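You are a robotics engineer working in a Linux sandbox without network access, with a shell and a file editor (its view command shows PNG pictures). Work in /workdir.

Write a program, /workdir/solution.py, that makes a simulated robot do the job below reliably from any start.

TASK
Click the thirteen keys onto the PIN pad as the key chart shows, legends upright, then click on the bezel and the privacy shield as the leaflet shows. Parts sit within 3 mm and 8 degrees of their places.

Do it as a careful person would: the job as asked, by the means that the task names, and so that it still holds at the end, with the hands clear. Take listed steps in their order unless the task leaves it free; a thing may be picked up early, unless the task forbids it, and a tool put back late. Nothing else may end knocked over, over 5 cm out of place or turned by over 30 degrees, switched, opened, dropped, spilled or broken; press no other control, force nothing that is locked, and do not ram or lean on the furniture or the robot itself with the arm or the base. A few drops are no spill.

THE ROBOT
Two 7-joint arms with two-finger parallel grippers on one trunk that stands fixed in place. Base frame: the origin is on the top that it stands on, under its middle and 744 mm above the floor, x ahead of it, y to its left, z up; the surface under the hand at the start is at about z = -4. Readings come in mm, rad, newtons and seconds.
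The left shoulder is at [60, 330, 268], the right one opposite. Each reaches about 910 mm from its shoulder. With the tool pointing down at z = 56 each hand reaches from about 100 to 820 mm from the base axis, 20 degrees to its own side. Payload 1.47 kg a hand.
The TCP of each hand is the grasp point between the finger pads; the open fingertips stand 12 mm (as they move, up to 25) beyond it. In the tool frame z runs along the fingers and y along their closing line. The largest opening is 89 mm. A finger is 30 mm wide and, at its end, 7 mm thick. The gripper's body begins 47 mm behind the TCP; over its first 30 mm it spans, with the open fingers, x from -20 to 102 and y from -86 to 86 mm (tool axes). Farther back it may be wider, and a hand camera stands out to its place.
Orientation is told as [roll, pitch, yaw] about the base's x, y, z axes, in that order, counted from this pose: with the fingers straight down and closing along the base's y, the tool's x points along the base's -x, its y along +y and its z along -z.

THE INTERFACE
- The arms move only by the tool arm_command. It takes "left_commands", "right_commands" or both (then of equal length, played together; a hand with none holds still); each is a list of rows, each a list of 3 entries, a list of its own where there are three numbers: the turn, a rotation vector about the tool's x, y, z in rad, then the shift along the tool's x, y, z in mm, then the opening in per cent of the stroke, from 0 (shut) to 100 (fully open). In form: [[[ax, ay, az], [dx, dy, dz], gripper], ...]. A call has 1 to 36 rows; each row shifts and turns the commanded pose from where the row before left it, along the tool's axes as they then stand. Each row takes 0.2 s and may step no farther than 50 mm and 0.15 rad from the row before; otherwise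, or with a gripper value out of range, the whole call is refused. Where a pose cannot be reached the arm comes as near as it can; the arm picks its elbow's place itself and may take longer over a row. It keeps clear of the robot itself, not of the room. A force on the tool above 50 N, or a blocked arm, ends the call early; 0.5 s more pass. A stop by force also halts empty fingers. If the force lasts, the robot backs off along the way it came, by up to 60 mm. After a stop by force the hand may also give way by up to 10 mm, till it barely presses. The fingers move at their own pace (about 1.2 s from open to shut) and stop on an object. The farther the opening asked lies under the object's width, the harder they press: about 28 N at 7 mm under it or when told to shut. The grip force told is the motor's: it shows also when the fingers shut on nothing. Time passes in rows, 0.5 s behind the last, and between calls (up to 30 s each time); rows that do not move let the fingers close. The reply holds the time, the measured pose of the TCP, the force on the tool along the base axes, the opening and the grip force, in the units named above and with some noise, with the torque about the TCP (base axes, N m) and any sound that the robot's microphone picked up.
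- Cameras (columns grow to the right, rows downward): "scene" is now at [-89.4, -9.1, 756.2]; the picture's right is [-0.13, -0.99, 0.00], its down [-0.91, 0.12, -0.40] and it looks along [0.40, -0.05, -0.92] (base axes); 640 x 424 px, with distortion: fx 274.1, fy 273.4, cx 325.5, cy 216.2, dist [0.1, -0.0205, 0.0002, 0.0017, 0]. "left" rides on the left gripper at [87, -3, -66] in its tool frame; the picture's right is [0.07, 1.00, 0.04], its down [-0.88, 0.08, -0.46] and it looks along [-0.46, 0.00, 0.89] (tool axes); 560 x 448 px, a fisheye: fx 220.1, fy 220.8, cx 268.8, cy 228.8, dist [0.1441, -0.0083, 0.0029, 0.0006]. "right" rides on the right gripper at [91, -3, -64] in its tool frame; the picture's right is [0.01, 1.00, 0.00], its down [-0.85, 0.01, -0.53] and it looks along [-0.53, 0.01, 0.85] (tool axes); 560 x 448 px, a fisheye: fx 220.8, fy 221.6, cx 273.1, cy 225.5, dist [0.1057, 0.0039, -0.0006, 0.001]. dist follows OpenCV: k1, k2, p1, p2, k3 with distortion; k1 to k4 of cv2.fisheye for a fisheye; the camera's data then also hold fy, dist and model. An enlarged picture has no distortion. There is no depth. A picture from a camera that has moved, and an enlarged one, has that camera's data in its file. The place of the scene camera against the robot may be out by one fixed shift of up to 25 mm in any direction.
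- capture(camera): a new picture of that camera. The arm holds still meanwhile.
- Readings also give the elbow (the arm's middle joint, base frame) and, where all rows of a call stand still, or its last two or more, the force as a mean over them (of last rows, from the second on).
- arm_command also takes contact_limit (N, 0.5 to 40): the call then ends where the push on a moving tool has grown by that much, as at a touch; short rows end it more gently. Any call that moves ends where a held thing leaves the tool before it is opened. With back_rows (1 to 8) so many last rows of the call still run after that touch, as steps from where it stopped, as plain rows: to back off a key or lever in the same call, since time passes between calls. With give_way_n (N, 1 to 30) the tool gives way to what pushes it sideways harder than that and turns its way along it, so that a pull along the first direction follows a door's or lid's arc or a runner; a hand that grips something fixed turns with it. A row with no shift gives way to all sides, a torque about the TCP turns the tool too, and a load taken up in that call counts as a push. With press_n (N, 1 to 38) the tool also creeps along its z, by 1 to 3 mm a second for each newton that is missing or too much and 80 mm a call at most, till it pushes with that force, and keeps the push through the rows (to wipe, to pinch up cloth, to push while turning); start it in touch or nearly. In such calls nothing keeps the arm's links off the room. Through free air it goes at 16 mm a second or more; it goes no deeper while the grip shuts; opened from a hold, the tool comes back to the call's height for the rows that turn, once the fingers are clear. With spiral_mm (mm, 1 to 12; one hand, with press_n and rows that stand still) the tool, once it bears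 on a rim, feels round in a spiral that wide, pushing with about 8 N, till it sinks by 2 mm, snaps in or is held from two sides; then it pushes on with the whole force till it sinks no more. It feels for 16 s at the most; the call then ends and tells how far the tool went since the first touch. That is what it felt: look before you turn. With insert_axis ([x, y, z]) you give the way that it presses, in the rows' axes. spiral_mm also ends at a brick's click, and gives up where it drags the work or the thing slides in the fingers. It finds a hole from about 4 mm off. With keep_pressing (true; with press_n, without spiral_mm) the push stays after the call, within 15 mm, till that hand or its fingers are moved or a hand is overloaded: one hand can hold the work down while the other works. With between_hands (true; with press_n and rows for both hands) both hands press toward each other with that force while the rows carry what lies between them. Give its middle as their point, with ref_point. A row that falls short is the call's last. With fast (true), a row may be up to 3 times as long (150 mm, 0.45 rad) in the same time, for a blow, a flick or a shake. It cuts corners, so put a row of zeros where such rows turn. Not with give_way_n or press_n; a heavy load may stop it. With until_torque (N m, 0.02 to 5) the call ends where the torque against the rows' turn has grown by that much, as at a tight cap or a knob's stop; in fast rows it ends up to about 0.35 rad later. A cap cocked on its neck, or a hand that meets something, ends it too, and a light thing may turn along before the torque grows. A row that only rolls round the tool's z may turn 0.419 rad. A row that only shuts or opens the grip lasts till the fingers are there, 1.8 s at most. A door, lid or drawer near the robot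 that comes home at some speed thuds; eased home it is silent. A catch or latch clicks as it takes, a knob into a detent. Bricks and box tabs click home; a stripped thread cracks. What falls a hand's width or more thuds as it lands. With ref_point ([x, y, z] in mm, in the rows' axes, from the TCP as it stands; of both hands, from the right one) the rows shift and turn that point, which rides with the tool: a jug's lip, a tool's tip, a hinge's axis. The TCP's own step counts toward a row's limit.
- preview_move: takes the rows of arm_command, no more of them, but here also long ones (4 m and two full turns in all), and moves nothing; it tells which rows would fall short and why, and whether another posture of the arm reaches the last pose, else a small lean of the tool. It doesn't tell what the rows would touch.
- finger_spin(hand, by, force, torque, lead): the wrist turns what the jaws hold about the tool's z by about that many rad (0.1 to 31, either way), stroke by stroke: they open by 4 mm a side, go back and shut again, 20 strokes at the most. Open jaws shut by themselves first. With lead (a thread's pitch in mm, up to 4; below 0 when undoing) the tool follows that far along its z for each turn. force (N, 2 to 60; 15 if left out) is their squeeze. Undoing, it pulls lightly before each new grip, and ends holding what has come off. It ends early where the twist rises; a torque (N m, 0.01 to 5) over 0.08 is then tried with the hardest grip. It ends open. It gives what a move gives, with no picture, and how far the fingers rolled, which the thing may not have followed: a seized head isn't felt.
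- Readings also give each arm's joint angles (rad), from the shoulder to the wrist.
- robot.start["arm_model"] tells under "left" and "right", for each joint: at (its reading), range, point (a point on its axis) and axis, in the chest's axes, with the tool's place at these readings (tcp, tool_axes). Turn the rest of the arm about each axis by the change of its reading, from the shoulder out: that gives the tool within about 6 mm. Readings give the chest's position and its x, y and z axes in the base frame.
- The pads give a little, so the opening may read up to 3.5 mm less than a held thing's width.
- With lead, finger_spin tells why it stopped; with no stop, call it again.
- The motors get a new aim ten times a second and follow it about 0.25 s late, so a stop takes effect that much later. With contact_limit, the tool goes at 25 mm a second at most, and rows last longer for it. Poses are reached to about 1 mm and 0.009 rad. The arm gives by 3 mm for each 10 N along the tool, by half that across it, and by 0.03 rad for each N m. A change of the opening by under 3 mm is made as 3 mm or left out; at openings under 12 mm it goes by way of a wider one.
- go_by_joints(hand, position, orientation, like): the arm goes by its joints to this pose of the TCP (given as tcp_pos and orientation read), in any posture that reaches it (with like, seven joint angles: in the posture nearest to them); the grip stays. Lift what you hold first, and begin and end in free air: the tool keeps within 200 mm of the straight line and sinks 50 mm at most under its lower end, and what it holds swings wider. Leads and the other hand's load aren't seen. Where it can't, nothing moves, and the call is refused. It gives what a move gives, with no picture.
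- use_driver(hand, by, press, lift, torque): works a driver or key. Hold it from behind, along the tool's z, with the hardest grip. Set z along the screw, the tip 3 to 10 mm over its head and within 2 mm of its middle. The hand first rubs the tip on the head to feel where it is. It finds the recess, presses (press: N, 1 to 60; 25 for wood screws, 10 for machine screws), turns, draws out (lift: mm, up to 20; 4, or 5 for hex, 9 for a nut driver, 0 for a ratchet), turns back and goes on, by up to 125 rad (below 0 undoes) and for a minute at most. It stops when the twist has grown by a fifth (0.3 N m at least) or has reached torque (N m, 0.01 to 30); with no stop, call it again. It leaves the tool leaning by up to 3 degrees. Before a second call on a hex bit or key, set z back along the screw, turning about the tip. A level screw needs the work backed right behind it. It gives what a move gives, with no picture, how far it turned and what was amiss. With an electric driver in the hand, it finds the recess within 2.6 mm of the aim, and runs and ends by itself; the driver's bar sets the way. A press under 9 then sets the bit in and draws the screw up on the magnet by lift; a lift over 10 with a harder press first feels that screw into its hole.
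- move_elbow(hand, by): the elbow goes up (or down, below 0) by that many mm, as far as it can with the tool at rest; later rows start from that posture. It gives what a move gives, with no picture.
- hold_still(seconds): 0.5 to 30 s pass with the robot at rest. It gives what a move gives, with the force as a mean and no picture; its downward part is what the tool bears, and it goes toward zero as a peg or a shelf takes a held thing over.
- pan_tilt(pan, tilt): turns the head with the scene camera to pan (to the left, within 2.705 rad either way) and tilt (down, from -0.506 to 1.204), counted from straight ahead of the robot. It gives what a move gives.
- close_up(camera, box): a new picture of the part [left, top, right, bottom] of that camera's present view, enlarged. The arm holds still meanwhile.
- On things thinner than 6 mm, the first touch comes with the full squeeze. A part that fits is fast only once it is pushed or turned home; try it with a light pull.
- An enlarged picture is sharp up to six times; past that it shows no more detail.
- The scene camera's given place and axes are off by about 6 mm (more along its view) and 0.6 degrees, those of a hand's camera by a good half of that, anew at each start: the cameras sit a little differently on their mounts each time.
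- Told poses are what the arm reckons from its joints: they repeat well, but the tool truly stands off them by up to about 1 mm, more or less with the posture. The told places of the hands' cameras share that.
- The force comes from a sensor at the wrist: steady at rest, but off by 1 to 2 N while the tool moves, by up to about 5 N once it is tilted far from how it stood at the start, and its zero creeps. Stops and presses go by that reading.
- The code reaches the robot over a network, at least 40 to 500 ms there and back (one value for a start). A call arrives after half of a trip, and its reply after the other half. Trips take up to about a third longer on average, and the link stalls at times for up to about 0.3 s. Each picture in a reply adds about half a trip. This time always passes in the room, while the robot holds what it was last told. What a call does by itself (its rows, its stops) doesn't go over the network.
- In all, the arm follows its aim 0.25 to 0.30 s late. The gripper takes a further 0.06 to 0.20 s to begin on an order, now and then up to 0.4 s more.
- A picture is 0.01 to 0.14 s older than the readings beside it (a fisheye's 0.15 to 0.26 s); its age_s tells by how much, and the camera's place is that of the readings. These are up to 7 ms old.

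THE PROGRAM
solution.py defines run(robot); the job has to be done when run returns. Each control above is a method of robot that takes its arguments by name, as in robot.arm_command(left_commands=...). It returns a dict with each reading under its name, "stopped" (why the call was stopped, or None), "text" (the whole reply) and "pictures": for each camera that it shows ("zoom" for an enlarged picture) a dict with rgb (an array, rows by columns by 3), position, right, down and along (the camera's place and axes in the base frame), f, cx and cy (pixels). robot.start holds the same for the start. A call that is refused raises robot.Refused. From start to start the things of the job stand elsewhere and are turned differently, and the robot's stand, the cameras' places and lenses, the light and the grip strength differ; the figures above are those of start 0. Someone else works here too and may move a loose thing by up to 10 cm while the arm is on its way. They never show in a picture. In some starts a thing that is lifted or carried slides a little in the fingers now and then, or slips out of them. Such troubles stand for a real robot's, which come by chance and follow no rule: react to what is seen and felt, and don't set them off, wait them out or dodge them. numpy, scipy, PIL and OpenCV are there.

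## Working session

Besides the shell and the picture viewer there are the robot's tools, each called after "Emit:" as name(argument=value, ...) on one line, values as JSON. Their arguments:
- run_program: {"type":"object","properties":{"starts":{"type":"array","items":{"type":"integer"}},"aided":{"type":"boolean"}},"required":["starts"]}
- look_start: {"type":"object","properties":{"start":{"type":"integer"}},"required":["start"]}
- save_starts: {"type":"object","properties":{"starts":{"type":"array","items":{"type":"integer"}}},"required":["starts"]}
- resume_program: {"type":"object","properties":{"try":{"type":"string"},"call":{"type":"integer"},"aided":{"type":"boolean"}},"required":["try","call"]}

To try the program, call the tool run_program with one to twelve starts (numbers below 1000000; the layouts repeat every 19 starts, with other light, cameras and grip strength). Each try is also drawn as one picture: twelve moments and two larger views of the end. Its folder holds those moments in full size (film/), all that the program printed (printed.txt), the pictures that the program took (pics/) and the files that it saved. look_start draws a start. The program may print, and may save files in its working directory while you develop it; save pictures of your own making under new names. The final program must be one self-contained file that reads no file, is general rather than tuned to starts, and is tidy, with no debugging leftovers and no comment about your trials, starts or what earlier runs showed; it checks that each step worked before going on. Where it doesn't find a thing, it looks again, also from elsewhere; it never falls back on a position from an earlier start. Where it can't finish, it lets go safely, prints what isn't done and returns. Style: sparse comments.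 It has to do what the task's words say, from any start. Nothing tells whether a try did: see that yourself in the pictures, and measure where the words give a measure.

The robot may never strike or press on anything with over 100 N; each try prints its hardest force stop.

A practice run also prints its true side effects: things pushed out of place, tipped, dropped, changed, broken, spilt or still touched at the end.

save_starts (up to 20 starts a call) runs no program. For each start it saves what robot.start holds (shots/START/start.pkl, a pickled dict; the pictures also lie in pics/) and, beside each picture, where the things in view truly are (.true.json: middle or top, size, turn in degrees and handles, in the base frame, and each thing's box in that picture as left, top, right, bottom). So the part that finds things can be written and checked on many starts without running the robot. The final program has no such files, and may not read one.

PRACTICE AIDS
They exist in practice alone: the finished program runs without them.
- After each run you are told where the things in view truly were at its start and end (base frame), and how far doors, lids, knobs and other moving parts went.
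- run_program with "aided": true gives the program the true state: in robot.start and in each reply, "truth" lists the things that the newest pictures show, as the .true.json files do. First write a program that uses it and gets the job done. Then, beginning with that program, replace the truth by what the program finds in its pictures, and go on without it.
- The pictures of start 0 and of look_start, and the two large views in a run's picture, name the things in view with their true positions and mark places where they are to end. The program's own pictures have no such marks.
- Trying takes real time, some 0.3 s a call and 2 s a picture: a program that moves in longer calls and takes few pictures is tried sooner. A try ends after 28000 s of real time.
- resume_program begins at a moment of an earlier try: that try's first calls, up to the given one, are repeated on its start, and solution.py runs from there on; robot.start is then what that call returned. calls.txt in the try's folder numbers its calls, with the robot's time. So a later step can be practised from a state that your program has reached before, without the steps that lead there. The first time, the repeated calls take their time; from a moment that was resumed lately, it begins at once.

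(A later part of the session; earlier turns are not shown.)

```bash
cd /workdir && ls && wc -l src/*.py && cat src/a_head.py src/b_vision.py
```

```text
build.py
cal0r.npy
ed.py
fitpad.py
geo.py
kin.py
legends.npy
lib0.py
mkleg.py
mont.py
orth.py
pf2.py
pfit.py
pics
rec.py
runs
shots
show.py
sol.py
solution.py
src
src_v2
st.py
start0
t10.py
t11.py
t2.py
t3.py
t4.py
t5.py
t6.py
t7.py
t8.py
t9.py
tri1.py
tv.py
x1.py
  209 src/a_head.py
  201 src/b_vision.py
  131 src/c_room.py
  122 src/d_arm.py
  223 src/e_hand.py
  149 src/f_parts.py
  260 src/g_job.py
  271 src/h_job.py
 1566 total
"""Assembles the PIN pad: thirteen keys, then the bezel, then the privacy shield. Lengths in mm, angles in rad."""
import base64
import collections
import contextlib
import itertools
import re
import zlib

import cv2
import numpy as np
from scipy import ndimage
from scipy.optimize import least_squares
from scipy.spatial import ConvexHull
from scipy.spatial.transform import Rotation

# The key chart in the leaflet's order: name -> (column, row), rows counting toward the display.
CHART = {'1': (-1, 2), '2': (0, 2), '3': (1, 2), '4': (-1, 1), '5': (0, 1), '6': (1, 1),
         '7': (-1, 0), '8': (0, 0), '9': (1, 0), '0': (0, -1),
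         'CANCEL': (-1, -2), 'CLEAR': (0, -2), 'ENTER': (1, -2)}
SLOTS = {name: (22. * i, 17. * j) for name, (i, j) in CHART.items()}
LIGHT_LEGENDS = ('CANCEL', 'ENTER')
PAD_HEIGHT = 30.
KEY_HEIGHT = 11.

# One-bit drawings of the legends in the chart's order, 96 x 64 px for 14.4 x 9.6 mm.
LEGEND_BITS = '''
@@LEGENDS@@
'''

UP = np.array([0., 0., 1.])
LEVEL = np.array([1., 1., 0.])
TOOL_DOWN = np.diag([-1., 1., -1.])


class Setback(Exception):
    """A step did not work; it may work when tried afresh."""


class DeadEnd(Setback):
    """Trying again is of no use until something else has changed."""


# ---------------------------------------------------------------- geometry

def turn(vector):
    return cv2.Rodrigues(np.array(vector, float))[0]


def turn_vector(matrix):
    return Rotation.from_matrix(matrix).as_rotvec()


def wrap(angle):
    return (angle + np.pi) % (2 * np.pi) - np.pi


def unit(vectors):
    return vectors / (np.linalg.norm(vectors, axis=-1, keepdims=True) + 1e-12)


def circle(radius, count=12):
    angles = np.arange(count) * 2 * np.pi / count
    return radius * np.stack([np.cos(angles), np.sin(angles), 0 * angles], 1)


def box(x0, x1, y0, y1, z0, z1):
    return list(itertools.product((x0, x1), (y0, y1), (z0, z1)))


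class Pose:
    def __init__(self, p=(0, 0, 0), R=np.eye(3)):
        self.p, self.R = np.array(p, float), R

    @staticmethod
    def flat(p, yaw):
        return Pose(p, turn(UP * yaw))

    def __matmul__(self, other):
        return Pose(self(other.p), self.R @ other.R)

    def __call__(self, points):
        return np.asarray(points, float) @ self.R.T + self.p

    def inverse(self):
        return Pose(-self.R.T @ self.p, self.R.T)

    def shifted(self, by):
        return Pose(self.p + by, self.R)

    def at_height(self, z):
        return Pose([*self.p[:2], z], self.R)

    def toward(self, other, share):
        return Pose(self.p + share * (other.p - self.p), self.R @ turn(share * turn_vector(self.R.T @ other.R)))

    def distance(self, other):
        return np.linalg.norm(self.p[:2] - other.p[:2])

    def angle(self, other):
        return np.linalg.norm(turn_vector(self.R.T @ other.R))

    @property
    def tilt(self):
        return np.arccos(min(self.R[2, 2], 1))

    @property
    def yaw(self):
        return np.arctan2(-self.R[0, 1], self.R[1, 1])


class Solid:
    """A convex body, given by its corners."""

    def __init__(self, corners):
        self.corners = np.array(corners, float)
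        planes = np.unique(ConvexHull(self.corners).equations.round(6), axis=0)
        self.normals, self.offsets = planes[:, :3], planes[:, 3]

    def distance(self, points):
        beyond = points @ self.normals.T + self.offsets
        return beyond.max(1)

    def hides(self, points, eye):
        slope = unit(eye - points) @ self.normals.T + 1e-12
        reach = -(points @ self.normals.T + self.offsets + .1) / slope
        return np.where(slope < 0, reach, 0).max(1).clip(0) < np.where(slope > 0, reach, 1e9).min(1)


class Shape:
    """A part in its own frame: the edges that a camera sees and the solids that it is made of."""

    def __init__(self, edges, solids, step):
        points, tangents = [], []
        for a, b in np.array(edges, float):
            count = max(2, int(np.linalg.norm(b - a) / step))
            points += [a + (b - a) * (k + .5) / count for k in range(count)]
            tangents += [unit(b - a)] * count
        self.points, self.tangents = np.array(points), np.array(tangents)
        self.solids = [Solid(corners) for corners in solids]
        self.corners = np.vstack(solids)
        self.radius = np.hypot(*self.points[:, :2].T).max()

    def seen_from(self, eye):
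        shown = ~np.any([solid.hides(self.points, eye) for solid in self.solids], 0)
        return self.points[shown], self.tangents[shown]

    def distance(self, points):
        return np.min([solid.distance(points) for solid in self.solids], 0)


def outline(x, y, z, half_x, half_y, corner):
    return ([((x - half_x + corner, y + s * half_y, z), (x + half_x - corner, y + s * half_y, z)) for s in (-1, 1)]
            + [((x + s * half_x, y - half_y + corner, z), (x + s * half_x, y + half_y - corner, z)) for s in (-1, 1)])


def pad_shape():
    edges, solids = outline(0, 0, 0, 33, 43, 2), []
    for x, y in SLOTS.values():
        edges += outline(x, y, .5, 6, 4.5, .5)
        solids.append(box(x - 3.5, x + 3.5, y - 2.2, y + 2.2, 0, 6))
    return Shape(edges, solids, 2.5)


def key_solids():
    body = (box(-8.5, 8.5, -4.5, 4.5, 1.4, KEY_HEIGHT - 1) + box(-7, 7, -6, 6, 1.4, KEY_HEIGHT - 1)
            + box(-7.7, 7.7, -5.2, 5.2, 1.4, KEY_HEIGHT))
    return [body, box(-10, 10, -7, 7, 0, .7)]


def key_shape():
    return Shape(outline(0, 0, KEY_HEIGHT, 7.8, 5.3, 1.5) + outline(0, 0, .7, 10, 7, 1.5), key_solids(), .8)


def fallen_key_shape(yaw, tilt):
    """A key that was turned by yaw and has then tipped over toward x."""
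    R = turn((0, tilt, 0)) @ turn(UP * yaw)
    lying = Pose((-R[0, 2] * KEY_HEIGHT / 2, 0, -(np.vstack(key_solids()) @ R[2]).min()), R)
    edges = outline(0, 0, KEY_HEIGHT - .4, 8.2, 5.7, 1.5) + outline(0, 0, 0, 10, 7, 1.5) + outline(0, 0, 0, 4.3, 3, .5)
    edges += [((x, y, 2.5), (x, y, KEY_HEIGHT - 1)) for x in (-8.1, 8.1) for y in (-5.6, 5.6)]
    return Shape(lying(edges), [lying(solid) for solid in key_solids()], .8)


def bezel_shape():
    edges = outline(0, 2, 6, 42, 50, 5) + outline(0, 2, 0, 42, 50, 5)
    for x, y in SLOTS.values():
        edges += outline(x, y, 6, 8.9, 6.4, 2)
    rim = [(0, 6), (0, 16), (1.4, 16), (3, 13), (3, 6)]
    solids = [box(-42, 42, -48, 52, 0, 6), [(x, 45 + d, z) for d, z in rim for x in (-37, 37)]]
    edges += [((-33, 45 + d, z), (33, 45 + d, z)) for d, z in rim]
    for s in (-1, 1):
        edges += [((s * (35 + d), -32, z), (s * (35 + d), 43, z)) for d, z in rim]
        solids.append([(s * (35 + d), y, z) for d, z in rim for y in (-34, 48)])
    return Shape(edges, solids, 3.5)


def shield_shape():
    side = [(-44, 0), (-44, 16), (-14, 36), (34.5, 36), (44.5, 16), (44.5, 0)]
    edges = [((-37, y, z), (37, y, z)) for y in (41.6, 44.5) for z in (0, 14.8)]
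    solids = [box(-39, 39, 41.6, 44.5, 0, 14.8)]
    for s in (-1, 1):
        faces = (s * 38.25, s * 41.3)
        edges += [((x, *side[k - 1]), (x, *side[k])) for x in faces for k in range(6)]
        solids += [[(x, *corner) for x in faces for corner in side], box(s * 34, s * 38.25, -44, -41, 0, 12)]
    return Shape(edges, solids, 2.5)


PAD, KEY, BEZEL, SHIELD = pad_shape(), key_shape(), bezel_shape(), shield_shape()


# ---------------------------------------------------------------- pictures

class View:
    """A hand camera's picture; mount is the camera's shift and turn against its told place."""

    def __init__(self, picture, mount):
        axes = np.stack([picture['right'], picture['down'], picture['along']], 1)
        self.picture, self.rgb = picture, picture['rgb']
        self.eye = picture['position'] + axes @ mount[:3]
        self.axes = axes @ turn(mount[3:])

    def project(self, points):
        lens = self.picture
        x, y, z = np.moveaxis((points - self.eye) @ self.axes, -1, 0)
        if lens.get('model') == 'fisheye':
            radius = np.hypot(x, y) + 1e-9
            angle = np.arctan2(radius, z)
            scale = angle * np.polyval([*lens['dist'][::-1], 1], np.minimum(angle, 1.3) ** 2) / radius
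        else:
            scale = 1 / np.maximum(z, 1e-3)
        return np.stack([lens['f'] * x * scale + lens['cx'], lens.get('fy', lens['f']) * y * scale + lens['cy']], -1)

    def shows(self, pixels, border=0):
        size = np.array(self.rgb.shape[1::-1])
        return ((pixels >= border) & (pixels <= size - 1 - border)).all(-1)

    def sample(self, pixels, image=None):
        pixels = np.clip(pixels, -9, 9999).astype(np.float32)
        return cv2.remap(self.rgb if image is None else image, pixels, None, cv2.INTER_LINEAR,
                         borderMode=cv2.BORDER_REPLICATE)

    def pixel_size(self, point):
        return np.linalg.norm(point - self.eye) / self.picture['f']

    def flat(self, grid):
        """The picture as it falls on a grid of points, and which of them it covers."""
        pixels = self.project(grid)
        coarser = np.linalg.norm(grid[0, 1] - grid[0, 0]) / self.pixel_size(np.r_[self.eye[:2], grid[0, 0, 2]])
        image = self.rgb.astype(np.float32)
        return self.sample(pixels, blur(image, .4 * coarser) if coarser > 1.5 else image), self.shows(pixels)


def blur(image, sigma):
    return cv2.GaussianBlur(np.asarray(image, np.float32), (0, 0), sigma)


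def plane_grid(pose, half_x, half_y, step):
    x, y = np.meshgrid(*[np.arange(-round(half / step), round(half / step) + 1) * step for half in (half_x, half_y)])
    return pose(np.stack([x, y, 0 * x], -1))


def peaks(response, threshold, spacing):
    rows, columns = np.nonzero((response > threshold) & (response == ndimage.maximum_filter(response, spacing)))
    return sorted(zip(rows, columns), key=lambda cell: -response[cell])


def search_shape(view, shape, centre, reach, yaws, lean=(0, 0, 0), count=3):
    """The poses near centre in which the shape's edges agree best with those of the picture."""
    step = min(1.5, shape.radius / 25)
    margin = int(shape.radius * 1.7 / step) + 2
    grid = plane_grid(Pose(centre), reach + margin * step, reach + margin * step, step)
    image, shown = view.flat(grid)
    image = blur(np.sqrt(image + 10), .6)
    slope = cv2.Sobel(image, -1, 1, 0) + 1j * cv2.Sobel(image, -1, 0, 1)
    doubled = -(slope ** 2).sum(-1) * shown
    doubled = blur(np.dstack([doubled.real, doubled.imag]), .6)
    field = doubled / (np.linalg.norm(doubled, axis=-1, keepdims=True) + 12)
    results = []
    for yaw in yaws:
        pose = Pose(centre, turn(lean) @ turn(UP * yaw))
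        points, tangents = shape.seen_from(pose.inverse()(view.eye))
        rays = pose(np.stack([points, points + tangents])) - view.eye
        a, b = (view.eye + rays * (centre[2] - view.eye[2]) / rays[..., 2:] - centre)[..., :2]
        angle = 2 * np.arctan2(*(b - a).T[::-1])
        column, row = np.clip(np.round(a / step).astype(int) + margin, 0, 2 * margin).T
        template = np.zeros((2 * margin + 1, 2 * margin + 1, 2), np.float32)
        np.add.at(template, (row, column), np.stack([np.cos(angle), np.sin(angle)], 1) / len(points))
        _, score, _, (u, v) = cv2.minMaxLoc(cv2.matchTemplate(field, template, cv2.TM_CCORR))
        results.append((score, Pose(grid[v + margin, u + margin], pose.R)))
    best = []
    for score, pose in sorted(results, key=lambda result: -result[0]):
        if len(best) < count and all(pose.angle(other) > .25 for _, other in best):
            best.append((score, pose))
    return best


def find_edges(view, image, points, tangents, reach):
    """For each point the strongest edge across its tangent within reach pixels: pixel, normal and validity."""
    pixels = view.project(points)
    along = unit(view.project(points + .1 * tangents) - pixels)
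    across = along[:, ::-1] * [-1, 1]
    steps = np.arange(-round(2 * reach) - 2, round(2 * reach) + 3) / 2
    line = pixels[:, None] + steps[:, None] * across[:, None]
    profile = np.mean([view.sample(line + k * along[:, None], image) for k in (-3, -1.5, 0, 1.5, 3)], 0)
    strength = np.linalg.norm(profile[:, 4:] - profile[:, :-4], axis=2)
    index = strength[:, 1:-1].argmax(1) + 1
    before, peak, after = (strength[np.arange(len(index)), index + k] for k in (-1, 0, 1))
    offset = steps[index + 2] + np.clip(.25 * (before - after) / np.minimum(before - 2 * peak + after, -1e-6), -.5, .5)
    valid = (peak > 5) & (peak >= before) & (peak >= after) & view.shows(pixels, reach + 3)
    return pixels + offset[:, None] * across, across, valid


def fit_shape(view, shape, guess, reach, height_doubt, tilt_doubt=1e-4):
    """Refines a pose that is right within reach. Gives the share of the edges that were found, and the pose."""
    def pose_of(x):
        return Pose(guess.p + x[:3], turn(x[3:]) @ guess.R)

    image = blur(view.rgb, .7)
    size = view.pixel_size(guess.p)
    doubt = np.array([10, 10, height_doubt, tilt_doubt, tilt_doubt, .3])
    x = np.zeros(6)
    for span in np.geomspace(max(reach / size, 2.5), 2.5, 5):
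        pose = pose_of(x)
        points, tangents = shape.seen_from(pose.inverse()(view.eye))
        found, normals, valid = find_edges(view, image, pose(points), tangents @ pose.R.T, span)

        def misfit(x):
            return ((view.project(pose_of(x)(points)) - found) * normals).sum(1)[valid]

        def residuals(x):
            error = misfit(x)
            return np.r_[error / (1 + (4 * error / span) ** 2) ** .38, x / doubt]

        x = least_squares(residuals, x, x_scale='jac', max_nfev=12).x
    return (abs(misfit(x)) < max(1., .25 / size)).sum() / len(points), pose_of(x)


def locate_shape(view, shape, centre, reach, yaws=np.radians(range(0, 360, 4)), height_doubt=5., tilt_doubt=1e-4):
    fits = [fit_shape(view, shape, guess, min(3, shape.radius / 10), height_doubt, tilt_doubt)
            for _, guess in search_shape(view, shape, centre, reach, yaws)]
    return max(fits, key=lambda fit: fit[0])


def locate_leaning(view, shape, centre):
    """Like locate_shape, for a large part that lies at any slant within 20 of the centre's height."""
    leans, yaws = np.vstack([np.zeros(3), circle(.22, 6), circle(.45, 10)]), np.radians(range(0, 360, 6))
    for reach in (60, 20):
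        guesses = [search_shape(view, shape, centre + z * UP, reach, yaws, lean, 1)[0] for z in (-18, -2, 14) for lean in leans]
        guesses.sort(key=lambda guess: -guess[0])
        centre = guesses[0][1].at_height(centre[2]).p
    return max((fit_shape(view, shape, guess, 4, 10, .2) for _, guess in guesses[:10]), key=lambda fit: fit[0])


def without_shading(image):
    return image - blur(image, 5)


def legend_drawings():
    bits = np.unpackbits(np.frombuffer(zlib.decompress(base64.b64decode(LEGEND_BITS)), np.uint8))
    drawings = {}
    for name, ink in zip(CHART, bits.reshape(len(CHART), 64, 96)):
        ink = cv2.resize(blur(ink[::-1], 1.7)[1:-1, 3:-3], (45, 31), interpolation=cv2.INTER_AREA)
        drawings[name] = without_shading(ink if name in LIGHT_LEGENDS else -ink)
    return drawings


LEGENDS = legend_drawings()


def match_legends(view, key, reach, turns, names):
    """For each name the best likeness and pose of that key, within reach and the turns of the given pose."""
    top = key @ Pose(UP * KEY_HEIGHT)
    grey = np.log(blur(cv2.cvtColor(view.rgb, cv2.COLOR_RGB2GRAY), max(.3, .2 / view.pixel_size(top.p))) + 20)
    grid = plane_grid(Pose(), reach + 6.6, reach + 4.5, .3)
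    best = {name: (-1., key, None) for name in names}
    for angle in turns:
        face = top @ Pose.flat((0, 0, 0), angle)
        patch = view.sample(view.project(face(grid)), grey)
        for name in names:
            _, score, _, (u, v) = cv2.minMaxLoc(cv2.matchTemplate(patch, LEGENDS[name], cv2.TM_CCOEFF_NORMED))
            cutting = patch[v:v + 31, u:u + 45]
            if score > best[name][0] and cutting.std() > .02:
                best[name] = score, face @ Pose(grid[v + 15, u + 22] - UP * KEY_HEIGHT), cutting
    return {name: (-1. if cutting is None else np.corrcoef(without_shading(cutting).flat, LEGENDS[name].flat)[0, 1], pose)
            for name, (_, pose, cutting) in best.items()}


def read_key(view, key, reach, turns=np.radians(range(0, 360, 8)), names=CHART):
    """Likeness, name and pose of the key that stands near the given pose."""
    rough = match_legends(view, key, reach, turns, names)
    readings = []
    for name in sorted(rough, key=lambda name: -rough[name][0])[:3]:
        score, pose = match_legends(view, rough[name][1], .9, np.radians(range(-6, 7)), [name])[name]
        readings.append((score, name, pose))
    return max(readings, key=lambda reading: reading[0])



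def changed_patch(before, after, grid, radius):
    """Middle and direction of the patch of a grid in which two views from the same place differ most, or None."""
    (a, in_a), (b, in_b) = before.flat(grid), after.flat(grid)
    ratio = np.log((blur(b, 1) + 30) / (blur(a, 1) + 30))
    ratio -= np.median(ratio[in_a & in_b], 0)
    changed = (abs(ratio).max(-1) / .15 - .5).clip(0, 1) * (in_a & in_b)
    cells = peaks(blur(changed, 6), .45, 9)
    if not cells:
        return None
    points = grid[(blur(changed, 1.5) > .6) & (np.linalg.norm(grid - grid[cells[0]], axis=-1) < 1.7 * radius)]
    middle, _, angle = cv2.minAreaRect(np.vstack([points, grid[cells[0]]])[:, :2].astype(np.float32))
    return Pose.flat((*middle, grid[cells[0]][2]), np.radians(angle))
```

```bash
cd /workdir && cat src/c_room.py src/d_arm.py
```

```text
# ---------------------------------------------------------------- the room

def tint(rgb):
    level = np.log(rgb + 12.)
    return level - level.mean(-1, keepdims=True)


def mat_tint(views):
    """The tint of the bench's mat, which fills most of the space before the robot."""
    grid = plane_grid(Pose((260, 0, 0)), 150, 350, 8)
    tints = np.vstack([tint(image[shown]) for image, shown in (view.flat(grid) for view in views)])
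    strength = np.linalg.norm(tints, axis=1)
    return np.median(tints[strength > np.median(strength)], 0)


def is_mat(image, colour):
    tints = tint(image)
    return (tints @ colour > .5 * colour @ colour) & (unit(tints) @ unit(colour) > .85)


def oddness(view, colour, grid):
    """How unlike the mat around it each grid point looks, 0 to 1; 2 where the view tells nothing."""
    image, shown = view.flat(grid)
    mat = (is_mat(image, colour) & shown)[..., None] * np.ones(3)
    sigma = 18 / np.linalg.norm(grid[0, 1] - grid[0, 0])
    ground = (blur(image * mat, sigma) + 1e-4) / (blur(mat, sigma) + 1e-6)
    difference = (image - ground) / np.linalg.norm(ground, axis=-1, keepdims=True)
    difference -= .3 * (difference * unit(ground)).sum(-1, keepdims=True) * unit(ground)
    steep = unit(view.eye - grid)[..., 2] > .55
    return np.where(shown & steep, np.clip(np.linalg.norm(difference, axis=-1) / .3 - .3, 0, 1), 2)


def leaning_board(width):
    return Solid([(x, s * width / 2, z) for s in (-1, 1) for x, z in ((0, 0), (132, 268), (145, 268), (193, 0))])


# The fixture's plate, the housing, the display and the clamps.
PAD_BULK = [Solid(box(*extent)) for extent in ((-67, 67, -71, 109, -30, -22), (-42, 42, -54, 92, -30, 0),
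                                               (-42, 42, 53, 92, 0, 10), (-59, 59, -39, -17, -30, -6),
                                               (-59, 59, 53, 76, -30, -6))]
FIXTURE_MIDDLE = (0, 19, 0)


class Room:
    """The fixed surroundings, read from where the pictures show the bench's mat."""
    STEP = 2.5

    def __init__(self, sights, table):
        self.table = table
        self.grid = plane_grid(Pose((380, 0, table)), 450, 850, self.STEP)
        self.votes = sum(is_mat(image, colour) & shown
                         for view, colour in sights for image, shown in [view.flat(self.grid)])
        self.solids, self.walls = [], []
        self.clutter_distance = self.open = None

    def cells(self, points):
        columns, rows = np.round((points[:, :2] - self.grid[0, 0, :2]) / self.STEP).astype(int).T
        return rows.clip(0, self.grid.shape[0] - 1), columns.clip(0, self.grid.shape[1] - 1)

    def depth(self, mask):
        return self.STEP * cv2.distanceTransform(mask.astype(np.uint8), cv2.DIST_L2, 5)

    def covered(self, solid, pose, margin):
        points = pose.inverse()(self.grid.reshape(-1, 3) + UP)
        return solid.distance(points).reshape(self.votes.shape) < margin

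    def pad_sites(self):
        """Places where something as wide as the pad's fixture hides the mat, the most central first."""
        depth = blur(self.depth(cv2.medianBlur((self.votes < 2).astype(np.uint8), 15)), 4)
        sites = [self.grid[cell] for cell in peaks(depth, 35, 31)]
        return sorted(sites, key=lambda site: np.linalg.norm(site - self.grid.mean((0, 1))))

    def find_board(self, width, taken):
        mat = np.where(taken, 0, np.minimum(self.votes, 2) - 1).astype(np.float32)
        fits = []
        for yaw in np.radians(np.arange(-44, 45)):
            x, y, _ = np.moveaxis(plane_grid(Pose.flat((0, 0, 0), -yaw), 280, 280, self.STEP), -1, 0)
            inside = width / 2 - abs(y)
            zones = [(1, (x < 0) & (x > -12) & (inside > 0)), (-1, (x >= 0) & (x < 12) & (inside > 0)),
                     (.5, (x > 0) & (x < 30) & (inside <= 0) & (inside > -10)),
                     (-.5, (x > 0) & (x < 30) & (inside > 0) & (inside < 10)), (-2, (x > 0) & (x < 180) & (inside > 0))]
            score = cv2.filter2D(mat, -1, sum(weight * zone / zone.sum() for weight, zone in zones) / 5)
            _, best, _, (u, v) = cv2.minMaxLoc(score)
            fits.append((best, Pose.flat(self.grid[v, u], yaw)))
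        return max(fits, key=lambda fit: fit[0])

    def find_wall(self, side):
        """The line where the mat ends to one side, as outward normal and distance."""
        labels, _ = ndimage.label(self.depth(self.votes > 0) > 6)
        points = self.grid[(labels == np.bincount(labels[labels > 0]).argmax()) & (self.grid[..., 0] > 50)]
        lines = []
        for yaw in np.radians(np.arange(-25, 25.1, .5)):
            normal = side * np.array([-np.sin(yaw), np.cos(yaw), 0])
            reach = points @ normal
            end = np.quantile(reach, .998)
            lines.append(((reach > end - 15).sum(), normal, end + 6))
        return max(lines, key=lambda line: line[0])[1:]

    def furnish(self, pad):
        """Models the pad, the two leaning boards and the side walls; any other large thing counts as tall."""
        self.solids = [(solid, pad) for solid in PAD_BULK]
        known = self.covered(PAD_BULK[0], pad, 15)
        for width in (420, 210):
            score, pose = self.find_board(width, known & (self.votes < 2))
            #D print('board', width, round(score, 2), pose.p.round(), np.degrees(pose.yaw).round())
            if score > .7:
                self.solids.append((leaning_board(width + 8), pose @ Pose((-4, 0, 0))))
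                known |= self.covered(*self.solids[-1], 10)
        self.walls = [self.find_wall(side) for side in (1, -1)]
        hidden = self.depth(self.depth((self.votes == 0) & ~known) < 15) < 15
        labels, _ = ndimage.label(hidden & (self.grid[..., 0] > 150))
        self.clutter_distance = self.depth((labels == 0) | (np.bincount(labels.ravel())[labels] < (120 / self.STEP) ** 2))
        x, y = self.grid[..., 0], abs(self.grid[..., 1])
        under_robot = ((x < 142) & (abs(y - 330) < 70)) | (np.hypot(x, y) < 62)
        in_reach = (x > 5) & (x < 600) & (y < 570) & (y < 400 + x)
        self.open = in_reach & ~under_robot & (self.distance(self.grid.reshape(-1, 3) + UP).reshape(x.shape) > 3)

    def distance(self, points):
        clutter = np.hypot(self.clutter_distance[self.cells(points)], (points[:, 2] - self.table - 270).clip(0))
        return np.min([clutter] + [end - points @ normal for normal, end in self.walls]
                      + [solid.distance(pose.inverse()(points)) for solid, pose in self.solids], 0)

    def spots(self, sights):
        """Places where something may lie on the mat, the likeliest first."""
        ranked = np.sort([oddness(view, colour, self.grid + 5 * UP) for view, colour in sights], 0)
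        least, second = ranked[0], ranked[:2][-1]
        odd = np.where((least > 1) | ~self.open, 0, np.where(second > 1, least, .7 * least + .3 * second))
        #D self.odd = odd
        return [self.grid[cell] for cell in peaks(blur(odd, 4 / self.STEP) - blur(odd, 12 / self.STEP), .07, 9)]


# ---------------------------------------------------------------- arms

FULL_OPENING = 88.8
NOTHING = np.zeros((0, 4))
SAFE_HEIGHT = 340.


def fingertip(gap):
    """How far the fingertips stand beyond the TCP at this opening."""
    return np.interp(gap, [0, 11, 25, 40, 53, 65, 77, 89], [24.4, 25.2, 25.1, 24.2, 22.5, 20.1, 16.7, 12.3])


def beads(a, b, radius, count):
    """Spheres (x, y, z, radius) along a line."""
    return np.c_[np.linspace(a, b, count), np.full(count, radius)]


def carried(pose, spheres):
    return np.c_[pose(spheres[:, :3]), spheres[:, 3]]


def separation(a, b):
    return (np.linalg.norm(a[:, None, :3] - b[None, :, :3], axis=2) - a[:, 3:] - b[:, 3]).min()


def hand_spheres(gap):
    spheres = [beads((0, 0, -87), (0, 0, -240), 43, 6), beads((88, -9, -68), (88, 9, -68), 22, 2),
               beads((70, 0, -95), (45, 0, -125), 16, 3)]
    tip = fingertip(gap)
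    for s in (-1, 1):
        for back, radius, count in ((3.5, 3.5, 7), (10, 3.5, 5), (17, 4, 5), (28, 8, 3), (42, 10, 2)):
            y = s * (gap / 2 + radius)
            spheres.append(beads((radius - 15, y, tip - back), (15 - radius, y, tip - back), radius, count))
        spheres.append(beads((0, s * (gap / 2 + 14), tip - 62), (0, s * (gap / 2 + 24), -70), 19, 3))
    return np.vstack(spheres)


MAST = np.vstack([beads((0, 0, 10), (0, 0, 50), 48, 2), beads((-90, 0, 95), (50, 0, 95), 24, 7),
                  beads((-13, 0, 110), (-125, 0, 740), 22, 20)])


class Arm:
    """One arm's kinematics and bulk."""

    def __init__(self, start, side):
        model, chest = start['arm_model'][side], np.array(start['chest position'])
        self.side, self.sign = side, 1 if side == 'right' else -1
        self.rest, self.limits = np.array(model['at']), np.array(model['range'])
        self.points, self.axes = np.array(model['point']) + chest, unit(np.array(model['axis']))
        self.tool = Pose(model['tcp'] + chest, np.array(model['tool_axes']).T)
        self.base = self.points[0] * [1, 1, 0]

    def chain(self, joints):
        frame, points, axes = Pose(), [], []
        for point, axis, angle in zip(self.points, self.axes, joints - self.rest):
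            points.append(frame(point))
            axes.append(frame.R @ axis)
            R = turn(axis * angle)
            frame = frame @ Pose(point - R @ point, R)
        return np.array(points), np.array(axes), frame @ self.tool

    def step(self, joints, pose, slack=1.):
        """The joints at a nearby pose by the least motion, as the controller goes; None close to a limit."""
        for _ in range(6):
            points, axes, tool = self.chain(joints)
            error = np.r_[pose.p - tool.p, turn_vector(pose.R @ tool.R.T)]
            if np.linalg.norm(error[:3]) < 1 and np.linalg.norm(error[3:]) < .005:
                room = np.minimum(joints - self.limits[:, 0], self.limits[:, 1] - joints)
                safe = (room > slack * np.array([.4, .3, .4, .1, .8, .3, .6])).all()
                return joints if safe and joints[3] > .4 + .35 * slack and joints[5] > .15 * slack else None
            jacobian = np.vstack([np.cross(axes, tool.p - points).T, axes.T])
            change = jacobian.T @ np.linalg.solve(jacobian @ jacobian.T + 1e-6 * np.eye(6), error)
            if abs(change).max() > .5:
                break
            joints = joints + change
        return None

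    def links(self, joints):
        """Spheres round the column, the upper arm and the forearm; the column's five come first."""
        points, axes, _ = self.chain(joints)
        shoulder, elbow, wrist = points[1], points[3], points[5]
        inward, outward = self.sign * 85 * axes[1], -self.sign * 85 * axes[3]
        upper, fore = shoulder + 135 * axes[2], wrist - 200 * axes[4]
        return np.vstack([beads(self.base + 20 * UP, self.base + 190 * UP, 50, 5),
                          beads(shoulder, upper, 50, 3), beads(shoulder + inward, upper + inward, 52, 3),
                          beads(upper, elbow - outward / 2, 52, 4), beads(elbow + outward, fore + .8 * outward, 52, 3),
                          beads(fore, wrist, 48, 4), beads(wrist - 35 * axes[5], wrist + 35 * axes[5], 45, 2)])

    def bearing(self, point):
        return np.arctan2(*(point - self.base)[1::-1])

    def facing_out(self, point, twist=0.):
        """The tool upright at the point, its camera away from the column: the middle of the wrist's range."""
        return Pose(point, turn(UP * (self.bearing(point) + np.pi + twist)) @ TOOL_DOWN)

    def twist(self, pose):
        return wrap(pose.yaw - self.bearing(pose.p) - np.pi)

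    def posture(self, pose):
        """The joints at this pose with the elbow on top, or None."""
        joints = np.array([self.sign * self.bearing(pose.p), -.2, 0, 2.3, 0, 1, -self.sign * self.twist(pose)])
        for between in self.sweep(self.chain(joints)[2], pose, 45):
            joints = self.step(joints, between)
            if joints is None:
                break
        return joints

    def sweep(self, a, b, stride=35.):
        """Poses from a to b along an arc round the column, the wrist keeping within its range."""
        def polar(pose):
            lean = turn_vector(turn(-UP * pose.yaw) @ pose.R @ TOOL_DOWN)
            return np.r_[np.hypot(*(pose.p - self.base)[:2]), self.bearing(pose.p), pose.p[2], self.twist(pose), lean]

        start, end = polar(a), polar(b)
        change = end - start
        length = np.linalg.norm(change[:3] * [1, max(start[0], end[0]), 1])
        angle = abs(change[1] + change[3]) + np.linalg.norm(change[4:])
        return [Pose(self.base + [r * np.cos(bearing), r * np.sin(bearing), z],
                     turn(UP * (bearing + np.pi + twist)) @ turn(lean) @ TOOL_DOWN)
                for r, bearing, z, twist, *lean in np.linspace(start, end, int(max(length / stride, angle / .14)) + 2)[1:]]
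```

```bash
cd /workdir && cat src/e_hand.py src/f_parts.py
```

```text
class Hand(Arm):
    """Moves one arm clear of everything known and takes its camera's pictures."""

    def __init__(self, job, side):
        super().__init__(job.state, side)
        self.job, self.other = job, None
        self.aim, self.opening = self.pose, FULL_OPENING
        self.hold = None
        self.lens = job.state['pictures'][side]
        self.mount = np.zeros(6)
        told = View(self.lens, self.mount)
        self.camera = self.pose.inverse() @ Pose(told.eye, told.axes)
        self.mat = None
        self.parks = []
        self.pad_by_yaw = {}

    def read(self, name):
        return np.array(self.job.state[f'{self.side}_{name}'], float)

    @property
    def pose(self):
        return Pose(self.read('tcp_pos'), Rotation.from_euler('xyz', self.read('orientation')).as_matrix() @ TOOL_DOWN)

    @property
    def joints(self):
        return self.read('joint angles')

    @property
    def gap(self):
        return float(self.read('finger_gap'))

    @property
    def parked(self):
        return any(np.linalg.norm(self.pose.p - pose.p) < 10 for pose, _ in self.parks)

    def load(self):
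        if not self.hold:
            return NOTHING
        corners = self.hold.pose(self.hold.part.shape.corners)
        return np.c_[corners, np.ones(len(corners))]

    def bulk(self, joints):
        return np.vstack([self.links(joints), carried(self.chain(joints)[2], hand_spheres(FULL_OPENING))])

    def clearance(self, joints, spheres, other, ignore=None):
        """The least distance to the room, the loose parts and the robot; spheres ride with the tool."""
        tool = self.chain(joints)[2]
        hand, links = carried(tool, spheres), self.links(joints)
        moving = np.vstack([hand, links[5:]])
        bulky = moving[moving[:, 3] > 15]
        return min((self.job.room.distance(moving[:, :3]) - moving[:, 3]).min(), self.job.distance_to_parts(hand, ignore),
                   (bulky[:, 2] - bulky[:, 3]).min() - self.job.room.table,
                   separation(moving, np.vstack([MAST, other])) - 8, separation(hand, links[:11]) - 8)

    def room_at(self, poses, opening, other=NOTHING, ignore=None):
        postures = [self.posture(pose) for pose in poses]
        if any(joints is None for joints in postures):
            return -np.inf
        return min(self.clearance(joints, hand_spheres(opening), other, ignore) for joints in postures)

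    def detours(self, target):
        here = self.pose
        yield [target]
        lowest = max(here.p[2], target.p[2])
        for z in [lowest] + [z for z in (190, 270, 370) if z > lowest + 30]:
            a, b = here.at_height(z), target.at_height(z)
            yield [a, b, target]
            for x, y in ((300, 0), (300, -self.sign * 150), (220, 0)):
                middle = np.array([x, y, z])
                yield [a, self.facing_out(middle, self.twist(a)), self.facing_out(middle, self.twist(b)), b, target]

    def routes(self, target):
        """Ways to the target that keep clear, the roomy ones first."""
        spheres = np.vstack([hand_spheres(self.opening), self.load()])
        other = self.other.bulk(self.other.joints)
        at_start = self.clearance(self.joints, spheres, other)
        tight = []
        for corners in self.detours(target):
            poses = [pose for a, b in zip([self.pose] + corners, corners) for pose in self.sweep(a, b)]
            joints, rooms = self.joints, []
            for pose in poses:
                joints = self.step(joints, pose, slack=.6)
                rooms.append(-np.inf if joints is None else self.clearance(joints, spheres, other))
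                if rooms[-1] < min(0, at_start) - 3:
                    break
            else:
                if min(rooms) > min(20, at_start, rooms[-1]) - 3:
                    yield poses
                else:
                    tight.append((min(rooms), poses))
        yield from (poses for _, poses in sorted(tight, key=lambda route: -route[0]))

    def rows(self, poses):
        steps = [a.inverse() @ b for a, b in zip([self.aim] + poses, poses)]
        return [[turn_vector(s.R).tolist(), s.p.tolist(), min(100., 100 * self.opening / FULL_OPENING)] for s in steps]

    def permits(self, poses):
        """Whether the robot itself finds these poses in reach."""
        thinned = poses[::-(len(poses) // 36 + 1)][::-1]
        reply = self.job.call('preview_move', **{f'{self.side}_commands': self.rows(thinned)})
        #D if 'fall short' in reply['text']: print('  preview:', reply['text'].split('(')[1][:50])
        return 'fall short' not in reply['text']

    def command(self, rows, **options):
        """Tells whether the rows ran to their end."""
        stopped = self.job.call('arm_command', **{f'{self.side}_commands': rows}, **options)['stopped']
        if self.hold and not self.hold.grip.fits(self.gap):
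            part, self.hold, self.aim = self.hold.part, None, self.pose
            part.lose(self.pose.p)
            raise Setback(f'the {part} slipped out of the fingers')
        return not stopped

    def play(self, poses, **options):
        """Goes through the poses; tells whether it got to the end."""
        rows, travel = self.rows(poses), np.linalg.norm(poses[-1].p - self.aim.p)
        done = all(self.command(rows[first:first + 36], **options) for first in range(0, len(rows), 36))
        # Rows count from the commanded pose, round which the measured one scatters.
        self.aim = poses[-1].toward(self.pose, min(1, .3 + travel / 150)) if done else self.pose
        return done

    def try_go(self, target, then=()):
        """Travels to the target if there is a way there, and on through the poses in then."""
        self.unwind()
        for poses in itertools.islice(self.routes(target), 3):
            if self.permits(poses + list(then)):
                if not self.play(poses) or np.linalg.norm(self.pose.p - target.p) > 8:
                    raise Setback(f'the {self.side} arm was stopped on its way')
                return True
        return False

    def go(self, target):
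        if not self.try_go(target):
            raise Setback(f'the {self.side} arm finds no way to {target.p.round()}')

    def shift(self, target, stride=20., **options):
        return self.play(self.sweep(self.aim, target, stride), **options)

    def feel(self, target, stride=4., force=5):
        """Moves until it touches something; tells whether it got to the target instead."""
        return self.shift(target, stride, contact_limit=force)

    def back_off(self, target):
        if not any(self.shift(target, 10) for _ in range(3)):
            raise Setback(f'the {self.side} hand is caught')

    def bear_down(self, force, touch, zero):
        """Pushes from the pose of first touch, steering against the outward drift of the loaded arm."""
        felt = self.read('force') - zero
        outward = unit(touch.p * LEVEL - self.base)
        step = .7 * (.1 * felt + touch.p - self.pose.p) * LEVEL - .15 * (force - felt[2]) * outward
        self.command(self.rows([self.aim.shifted(step * share) for share in (.5, 1, 1, 1, 1)]), press_n=force)
        self.aim = self.pose

    def grip(self, opening):
        self.opening = opening
        self.command(self.rows([self.aim]))
        return self.gap

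    def release(self):
        hold, self.hold = self.hold, None
        hold.part.lose(self.pose(hold.pose.p))
        self.grip(hold.grip.opening)

    def take_posture(self, pose):
        angles = Rotation.from_matrix(pose.R @ TOOL_DOWN).as_euler('xyz')
        self.job.call('go_by_joints', hand=self.side, position=pose.p.tolist(), orientation=angles.tolist(),
                      like=self.posture(pose).tolist())
        self.aim = self.pose

    def straighten(self):
        """Rises over all that stands on the bench and takes the posture with the elbow on top."""
        if self.pose.p[2] < SAFE_HEIGHT - 5:
            self.shift(self.pose.at_height(SAFE_HEIGHT))
        self.take_posture(self.facing_out(self.pose.p))

    def unwind(self):
        """Brings the elbow back on top when it has crept aside and the empty hand is in free air."""
        joints = self.posture(self.pose)
        if joints is not None and abs(joints - self.joints).max() > .35 and not self.hold:
            spheres, other = hand_spheres(self.gap), self.other.bulk(self.other.joints)
            if all(self.clearance(between, spheres, other) > 25 for between in np.linspace(self.joints, joints, 7)):
                with contextlib.suppress(Setback):
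                    self.take_posture(self.pose)

    def choose_parks(self):
        """Poses to wait in, with the arm's bulk there: one to its own side, one turned toward the middle."""
        self.parks = []
        for bearings, height in ((np.arange(-.2, 1, .1), 500), ([1., .8], 600)):
            poses = [self.facing_out(self.base + [reach * np.cos(a), self.sign * reach * np.sin(a), height])
                     for a in bearings for reach in (340, 420)]
            pose = max(poses, key=lambda pose: min(self.room_at([pose], FULL_OPENING), 25))
            if self.room_at([pose], FULL_OPENING) > 5 or not self.parks:
                self.parks.append((pose, self.bulk(self.posture(pose))))

    def park(self, which=0):
        pose = self.parks[which][0]
        if np.linalg.norm(self.pose.p - pose.p) > 10:
            self.go(pose)

    def take_over(self, other_park=0):
        """Gets the other arm out of this one's way."""
        if other_park and self.pose.p[2] > SAFE_HEIGHT:
            self.park()
        self.other.park(other_park)

    def pad_for(self, yaw):
        """The pad as this hand's camera places it when the tool is turned like that."""
        return self.pad_by_yaw[min(self.pad_by_yaw, key=lambda known: abs(wrap(known - yaw)))]

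    def capture(self):
        return self.job.call('capture', camera=self.side)['pictures'][self.side]

    def zoom(self, centre, radius):
        camera = self.pose @ self.camera
        view = View({**self.lens, 'position': camera.p, **dict(zip(('right', 'down', 'along'), camera.R.T))}, self.mount)
        pixels = view.project(centre + circle(radius))
        size = np.array(view.rgb.shape[1::-1])
        half = int(np.clip(np.ptp(pixels, axis=0).max() / 2, 45, size.min() / 2 - 2))
        middle = np.clip((pixels.min(0) + pixels.max(0)) / 2, half, size - half).astype(int)
        reply = self.job.call('close_up', camera=self.side, box=np.r_[middle - half, middle + half].tolist())
        return View(reply['pictures']['zoom'], self.mount)



# ---------------------------------------------------------------- parts

class Grip:
    """The tool's pose in a part's frame: the fingertips reach down to the point bite and close to width +- play."""

    def __init__(self, bite, yaw, width, pitch=0., slide=0., play=2.5, cost=0.):
        R = turn(UP * yaw) @ turn((0, pitch, 0)) @ TOOL_DOWN
        fingers = np.array([slide - 6 * np.sign(pitch), 0, fingertip(width)])
        self.pose = Pose(bite + 9 * np.sin(abs(pitch)) * UP - R @ fingers, R)
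        self.width, self.play = width, play
        self.opening = float(np.clip(1.05 * width + play + 5, 16, FULL_OPENING))
        self.cost = cost + 20 * abs(pitch) + abs(slide) / 2

    def fits(self, gap):
        return abs(gap - self.width) < self.play


def grips_at(bite, yaw, width, slides=(0,), pitches=(), **more):
    """Grips from both sides, slid along the fingers' width or leaning that way."""
    variants = [(0, slide) for slide in slides] + [(s * pitch, 0) for pitch in pitches for s in (1, -1)]
    return [Grip(np.array(bite, float), yaw + half_turn, width, pitch, slide, **more)
            for pitch, slide in variants for half_turn in (0, np.pi)]


def blind_grips(heights):
    """Wide grips from all sides, which take a key however it is turned."""
    return [grip for z in heights for yaw in np.arange(8) * np.pi / 8
            for grip in grips_at((0, 0, z), yaw, 17, (0, 6, -6, 11, -11), play=9, cost=10 + z + 6 * abs(np.sin(2 * yaw)))]


# One way for a part to lie. Its grips take it to the pad, or right it if it has fallen; spare grips only move it.
Stance = collections.namedtuple('Stance', 'shape grips spare_grips')
# A part in a hand, with its pose in the tool's frame.
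Hold = collections.namedtuple('Hold', 'part grip pose')
# park is where the other arm waits. Without rests the part goes to the pad, else to the first of them in reach.
Plan = collections.namedtuple('Plan', 'part hand grip park rests')

QUARTER = np.pi / 2
PITCHES = (.2, .35, .5, .65)
RIGHTING = Pose((0, 0, 5), turn((0, -1.15, 0)))
SEARCH_PATTERN = ((0, 0, 0), (1.1, 0, 0), (-1.1, 0, 0), (0, 1, 0), (0, -1, 0), (0, 0, .02), (0, 0, -.02), (2.3, 0, 0), (-2.3, 0, 0))
PATIENCE = 8


def fallen_stance(yaw, tilt, width, sides):
    """It is righted from the fingers' corner, which stays lowest as the hand leans over with its camera on top."""
    bite = np.array([0, 0, 3.])
    return Stance(fallen_key_shape(yaw, tilt), [Grip(bite, side, width, slide=-8, play=4) for side in sides],
                  grips_at(bite, 0, width, (0, 8, -8), PITCHES, play=4) + blind_grips([3]))


STANDING_KEY = Stance(KEY, [grip for yaw, width in ((0, 12), (QUARTER, 17)) for grip in grips_at((0, 0, 7), yaw, width, (0, 6, -6))],
                      [grip for yaw, width in ((0, 12), (QUARTER, 17))
                       for grip in grips_at((0, 0, 3), yaw, width, (0, 6, -6, 11, -11), PITCHES)] + blind_grips([3]))
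FALLEN_KEYS = [fallen_stance(QUARTER, 1.69, 20, [np.pi]), fallen_stance(0, 1.74, 14, [np.pi]),
               fallen_stance(QUARTER, np.pi, 20, [0, np.pi])]
STRAY_KEY = Stance(KEY, [], blind_grips([3, 7, 10.5, 14]))
STANDING_BEZEL = Stance(BEZEL, grips_at((0, 4, 8), QUARTER, 76, (0, 6, -6)),
                        [grip for bite, yaw, width, cost in (((0, 4, 7.5), QUARTER, 76, 0), ((0, 46.5, 7.5), 0, 3, 8),
                                                             ((36.5, 4, 7.5), QUARTER, 3, 8), ((-36.5, 4, 7.5), QUARTER, 3, 8))
                         for grip in grips_at(bite, yaw, width, (0, 16, -16), PITCHES, cost=cost)])
STANDING_SHIELD = Stance(SHIELD, grips_at((0, 10, 22), QUARTER, 82.6, (0, 6, -6)),
                         [grip for bite, yaw, width, cost in (((0, 10, 18), QUARTER, 82.6, 0), ((0, 43, 4), 0, 3, 8),
                                                              ((39.8, 6, 18), QUARTER, 3, 8), ((-39.8, 6, 18), QUARTER, 3, 8))
                          for grip in grips_at(bite, yaw, width, (0, 16, -16), PITCHES, cost=cost)])


def read_fallen(view, spot):
    """Share of the edges found, stance and pose of the fallen key that best explains the spot."""
    fits = [(*locate_shape(view, stance.shape, spot, 9, np.radians(range(0, 360, 8)), .15), stance) for stance in FALLEN_KEYS]
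    #D print('  fallen', spot.round(), [(round(float(s), 2), round(np.degrees(p.yaw))) for s, p, _ in fits])
    share, pose, stance = max(fits, key=lambda fit: fit[0])
    return share, stance, pose


class Part:
    """seat is its place in the pad's frame. It is clear of the pad at the height clear above that, about to
    engage at entry and engaged under engaged; it is pressed at the point crown with the fingers press_gap apart."""

    def __init__(self, name, standing, seat, clear, entry, engaged, crown, press_gap):
        self.name, self.standing, self.seat = name, standing, Pose(seat)
        self.clear, self.entry, self.engaged = clear, entry, engaged
        self.crown, self.press_gap = np.array(crown, float), press_gap
        self.is_key = name in CHART
        self.stance, self.pose, self.lost_at = standing, None, None
        self.fitted, self.presses = False, 0
        self.failures = collections.Counter()

    def __str__(self):
        return f'key {self.name}' if self.is_key else self.name

    @property
    def shape(self):
        return self.stance.shape

    @property
    def stands(self):
        return self.stance is self.standing

    def lose(self, place):
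        self.stance, self.pose, self.lost_at, self.fitted = self.standing, None, place, False

    def measure(self, view, guess, reach):
        """Its pose if the view shows it standing near the guess, else None."""
        if self.is_key:
            score, name, pose = read_key(view, guess, reach, np.radians([-8, 0, 8]))
            #D if name != self.name or score < .8: print('  measure', self, name, round(score, 2))
            return pose if name == self.name and score > .68 else None
        level = locate_shape(view, self.shape, guess.p, reach, guess.yaw + np.radians(range(-8, 9, 2)), .5)
        leaning = max((fit_shape(view, self.shape, pose, 4, 5, .1) for pose in (guess, level[1])), key=lambda fit: fit[0])
        share, pose = leaning if leaning[0] > level[0] + .08 else level
        #D print('  measure', self, round(level[0], 2), round(leaning[0], 2), pose.p.round(1), np.degrees(pose.tilt).round(1))
        return pose if share > .5 else None

    def follow(self, view, expected, reach):
        """Updates its pose from a closer view, in which it has to lie much as expected."""
        stance = self.stance
        if self.stands:
            self.pose = self.measure(view, expected, reach)
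        else:
            share, self.pose = fit_shape(view, self.shape, expected, 2, .15)
            best = read_fallen(view, expected.p)
            if best[0] > share + .05:
                share, self.stance, self.pose = best
            self.pose = self.pose if share > .5 else None
        if not self.pose:
            self.lose(expected.p)
        if not self.pose or self.stance is not stance or self.pose.distance(expected) > reach or self.pose.angle(expected) > .2:
            raise Setback(f'the {self} does not lie as expected')


def all_parts():
    keys = [Part(name, STANDING_KEY, (*SLOTS[name], 1.3), clear=15, entry=7.5, engaged=4.6,
                 crown=(0, 0, KEY_HEIGHT), press_gap=0) for name in CHART]
    bezel = Part('bezel', STANDING_BEZEL, (0, 0, 0), clear=22, entry=16, engaged=7, crown=(0, 2, 16), press_gap=63.5)
    shield = Part('shield', STANDING_SHIELD, (0, 6.67, 6), clear=22, entry=15, engaged=7, crown=(0, 0, 36), press_gap=71)
    return keys, [bezel, shield]


def backed(pose, by):
    return pose @ Pose((0, 0, -by))


def hover(pose, table):
    """Back along the fingers from a gripping pose, then up to where they and their load pass over everything loose."""
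    pose = backed(pose, np.clip(table + 115 - pose.p[2], 45, 90))
    return pose.at_height(max(pose.p[2], table + 105))
```

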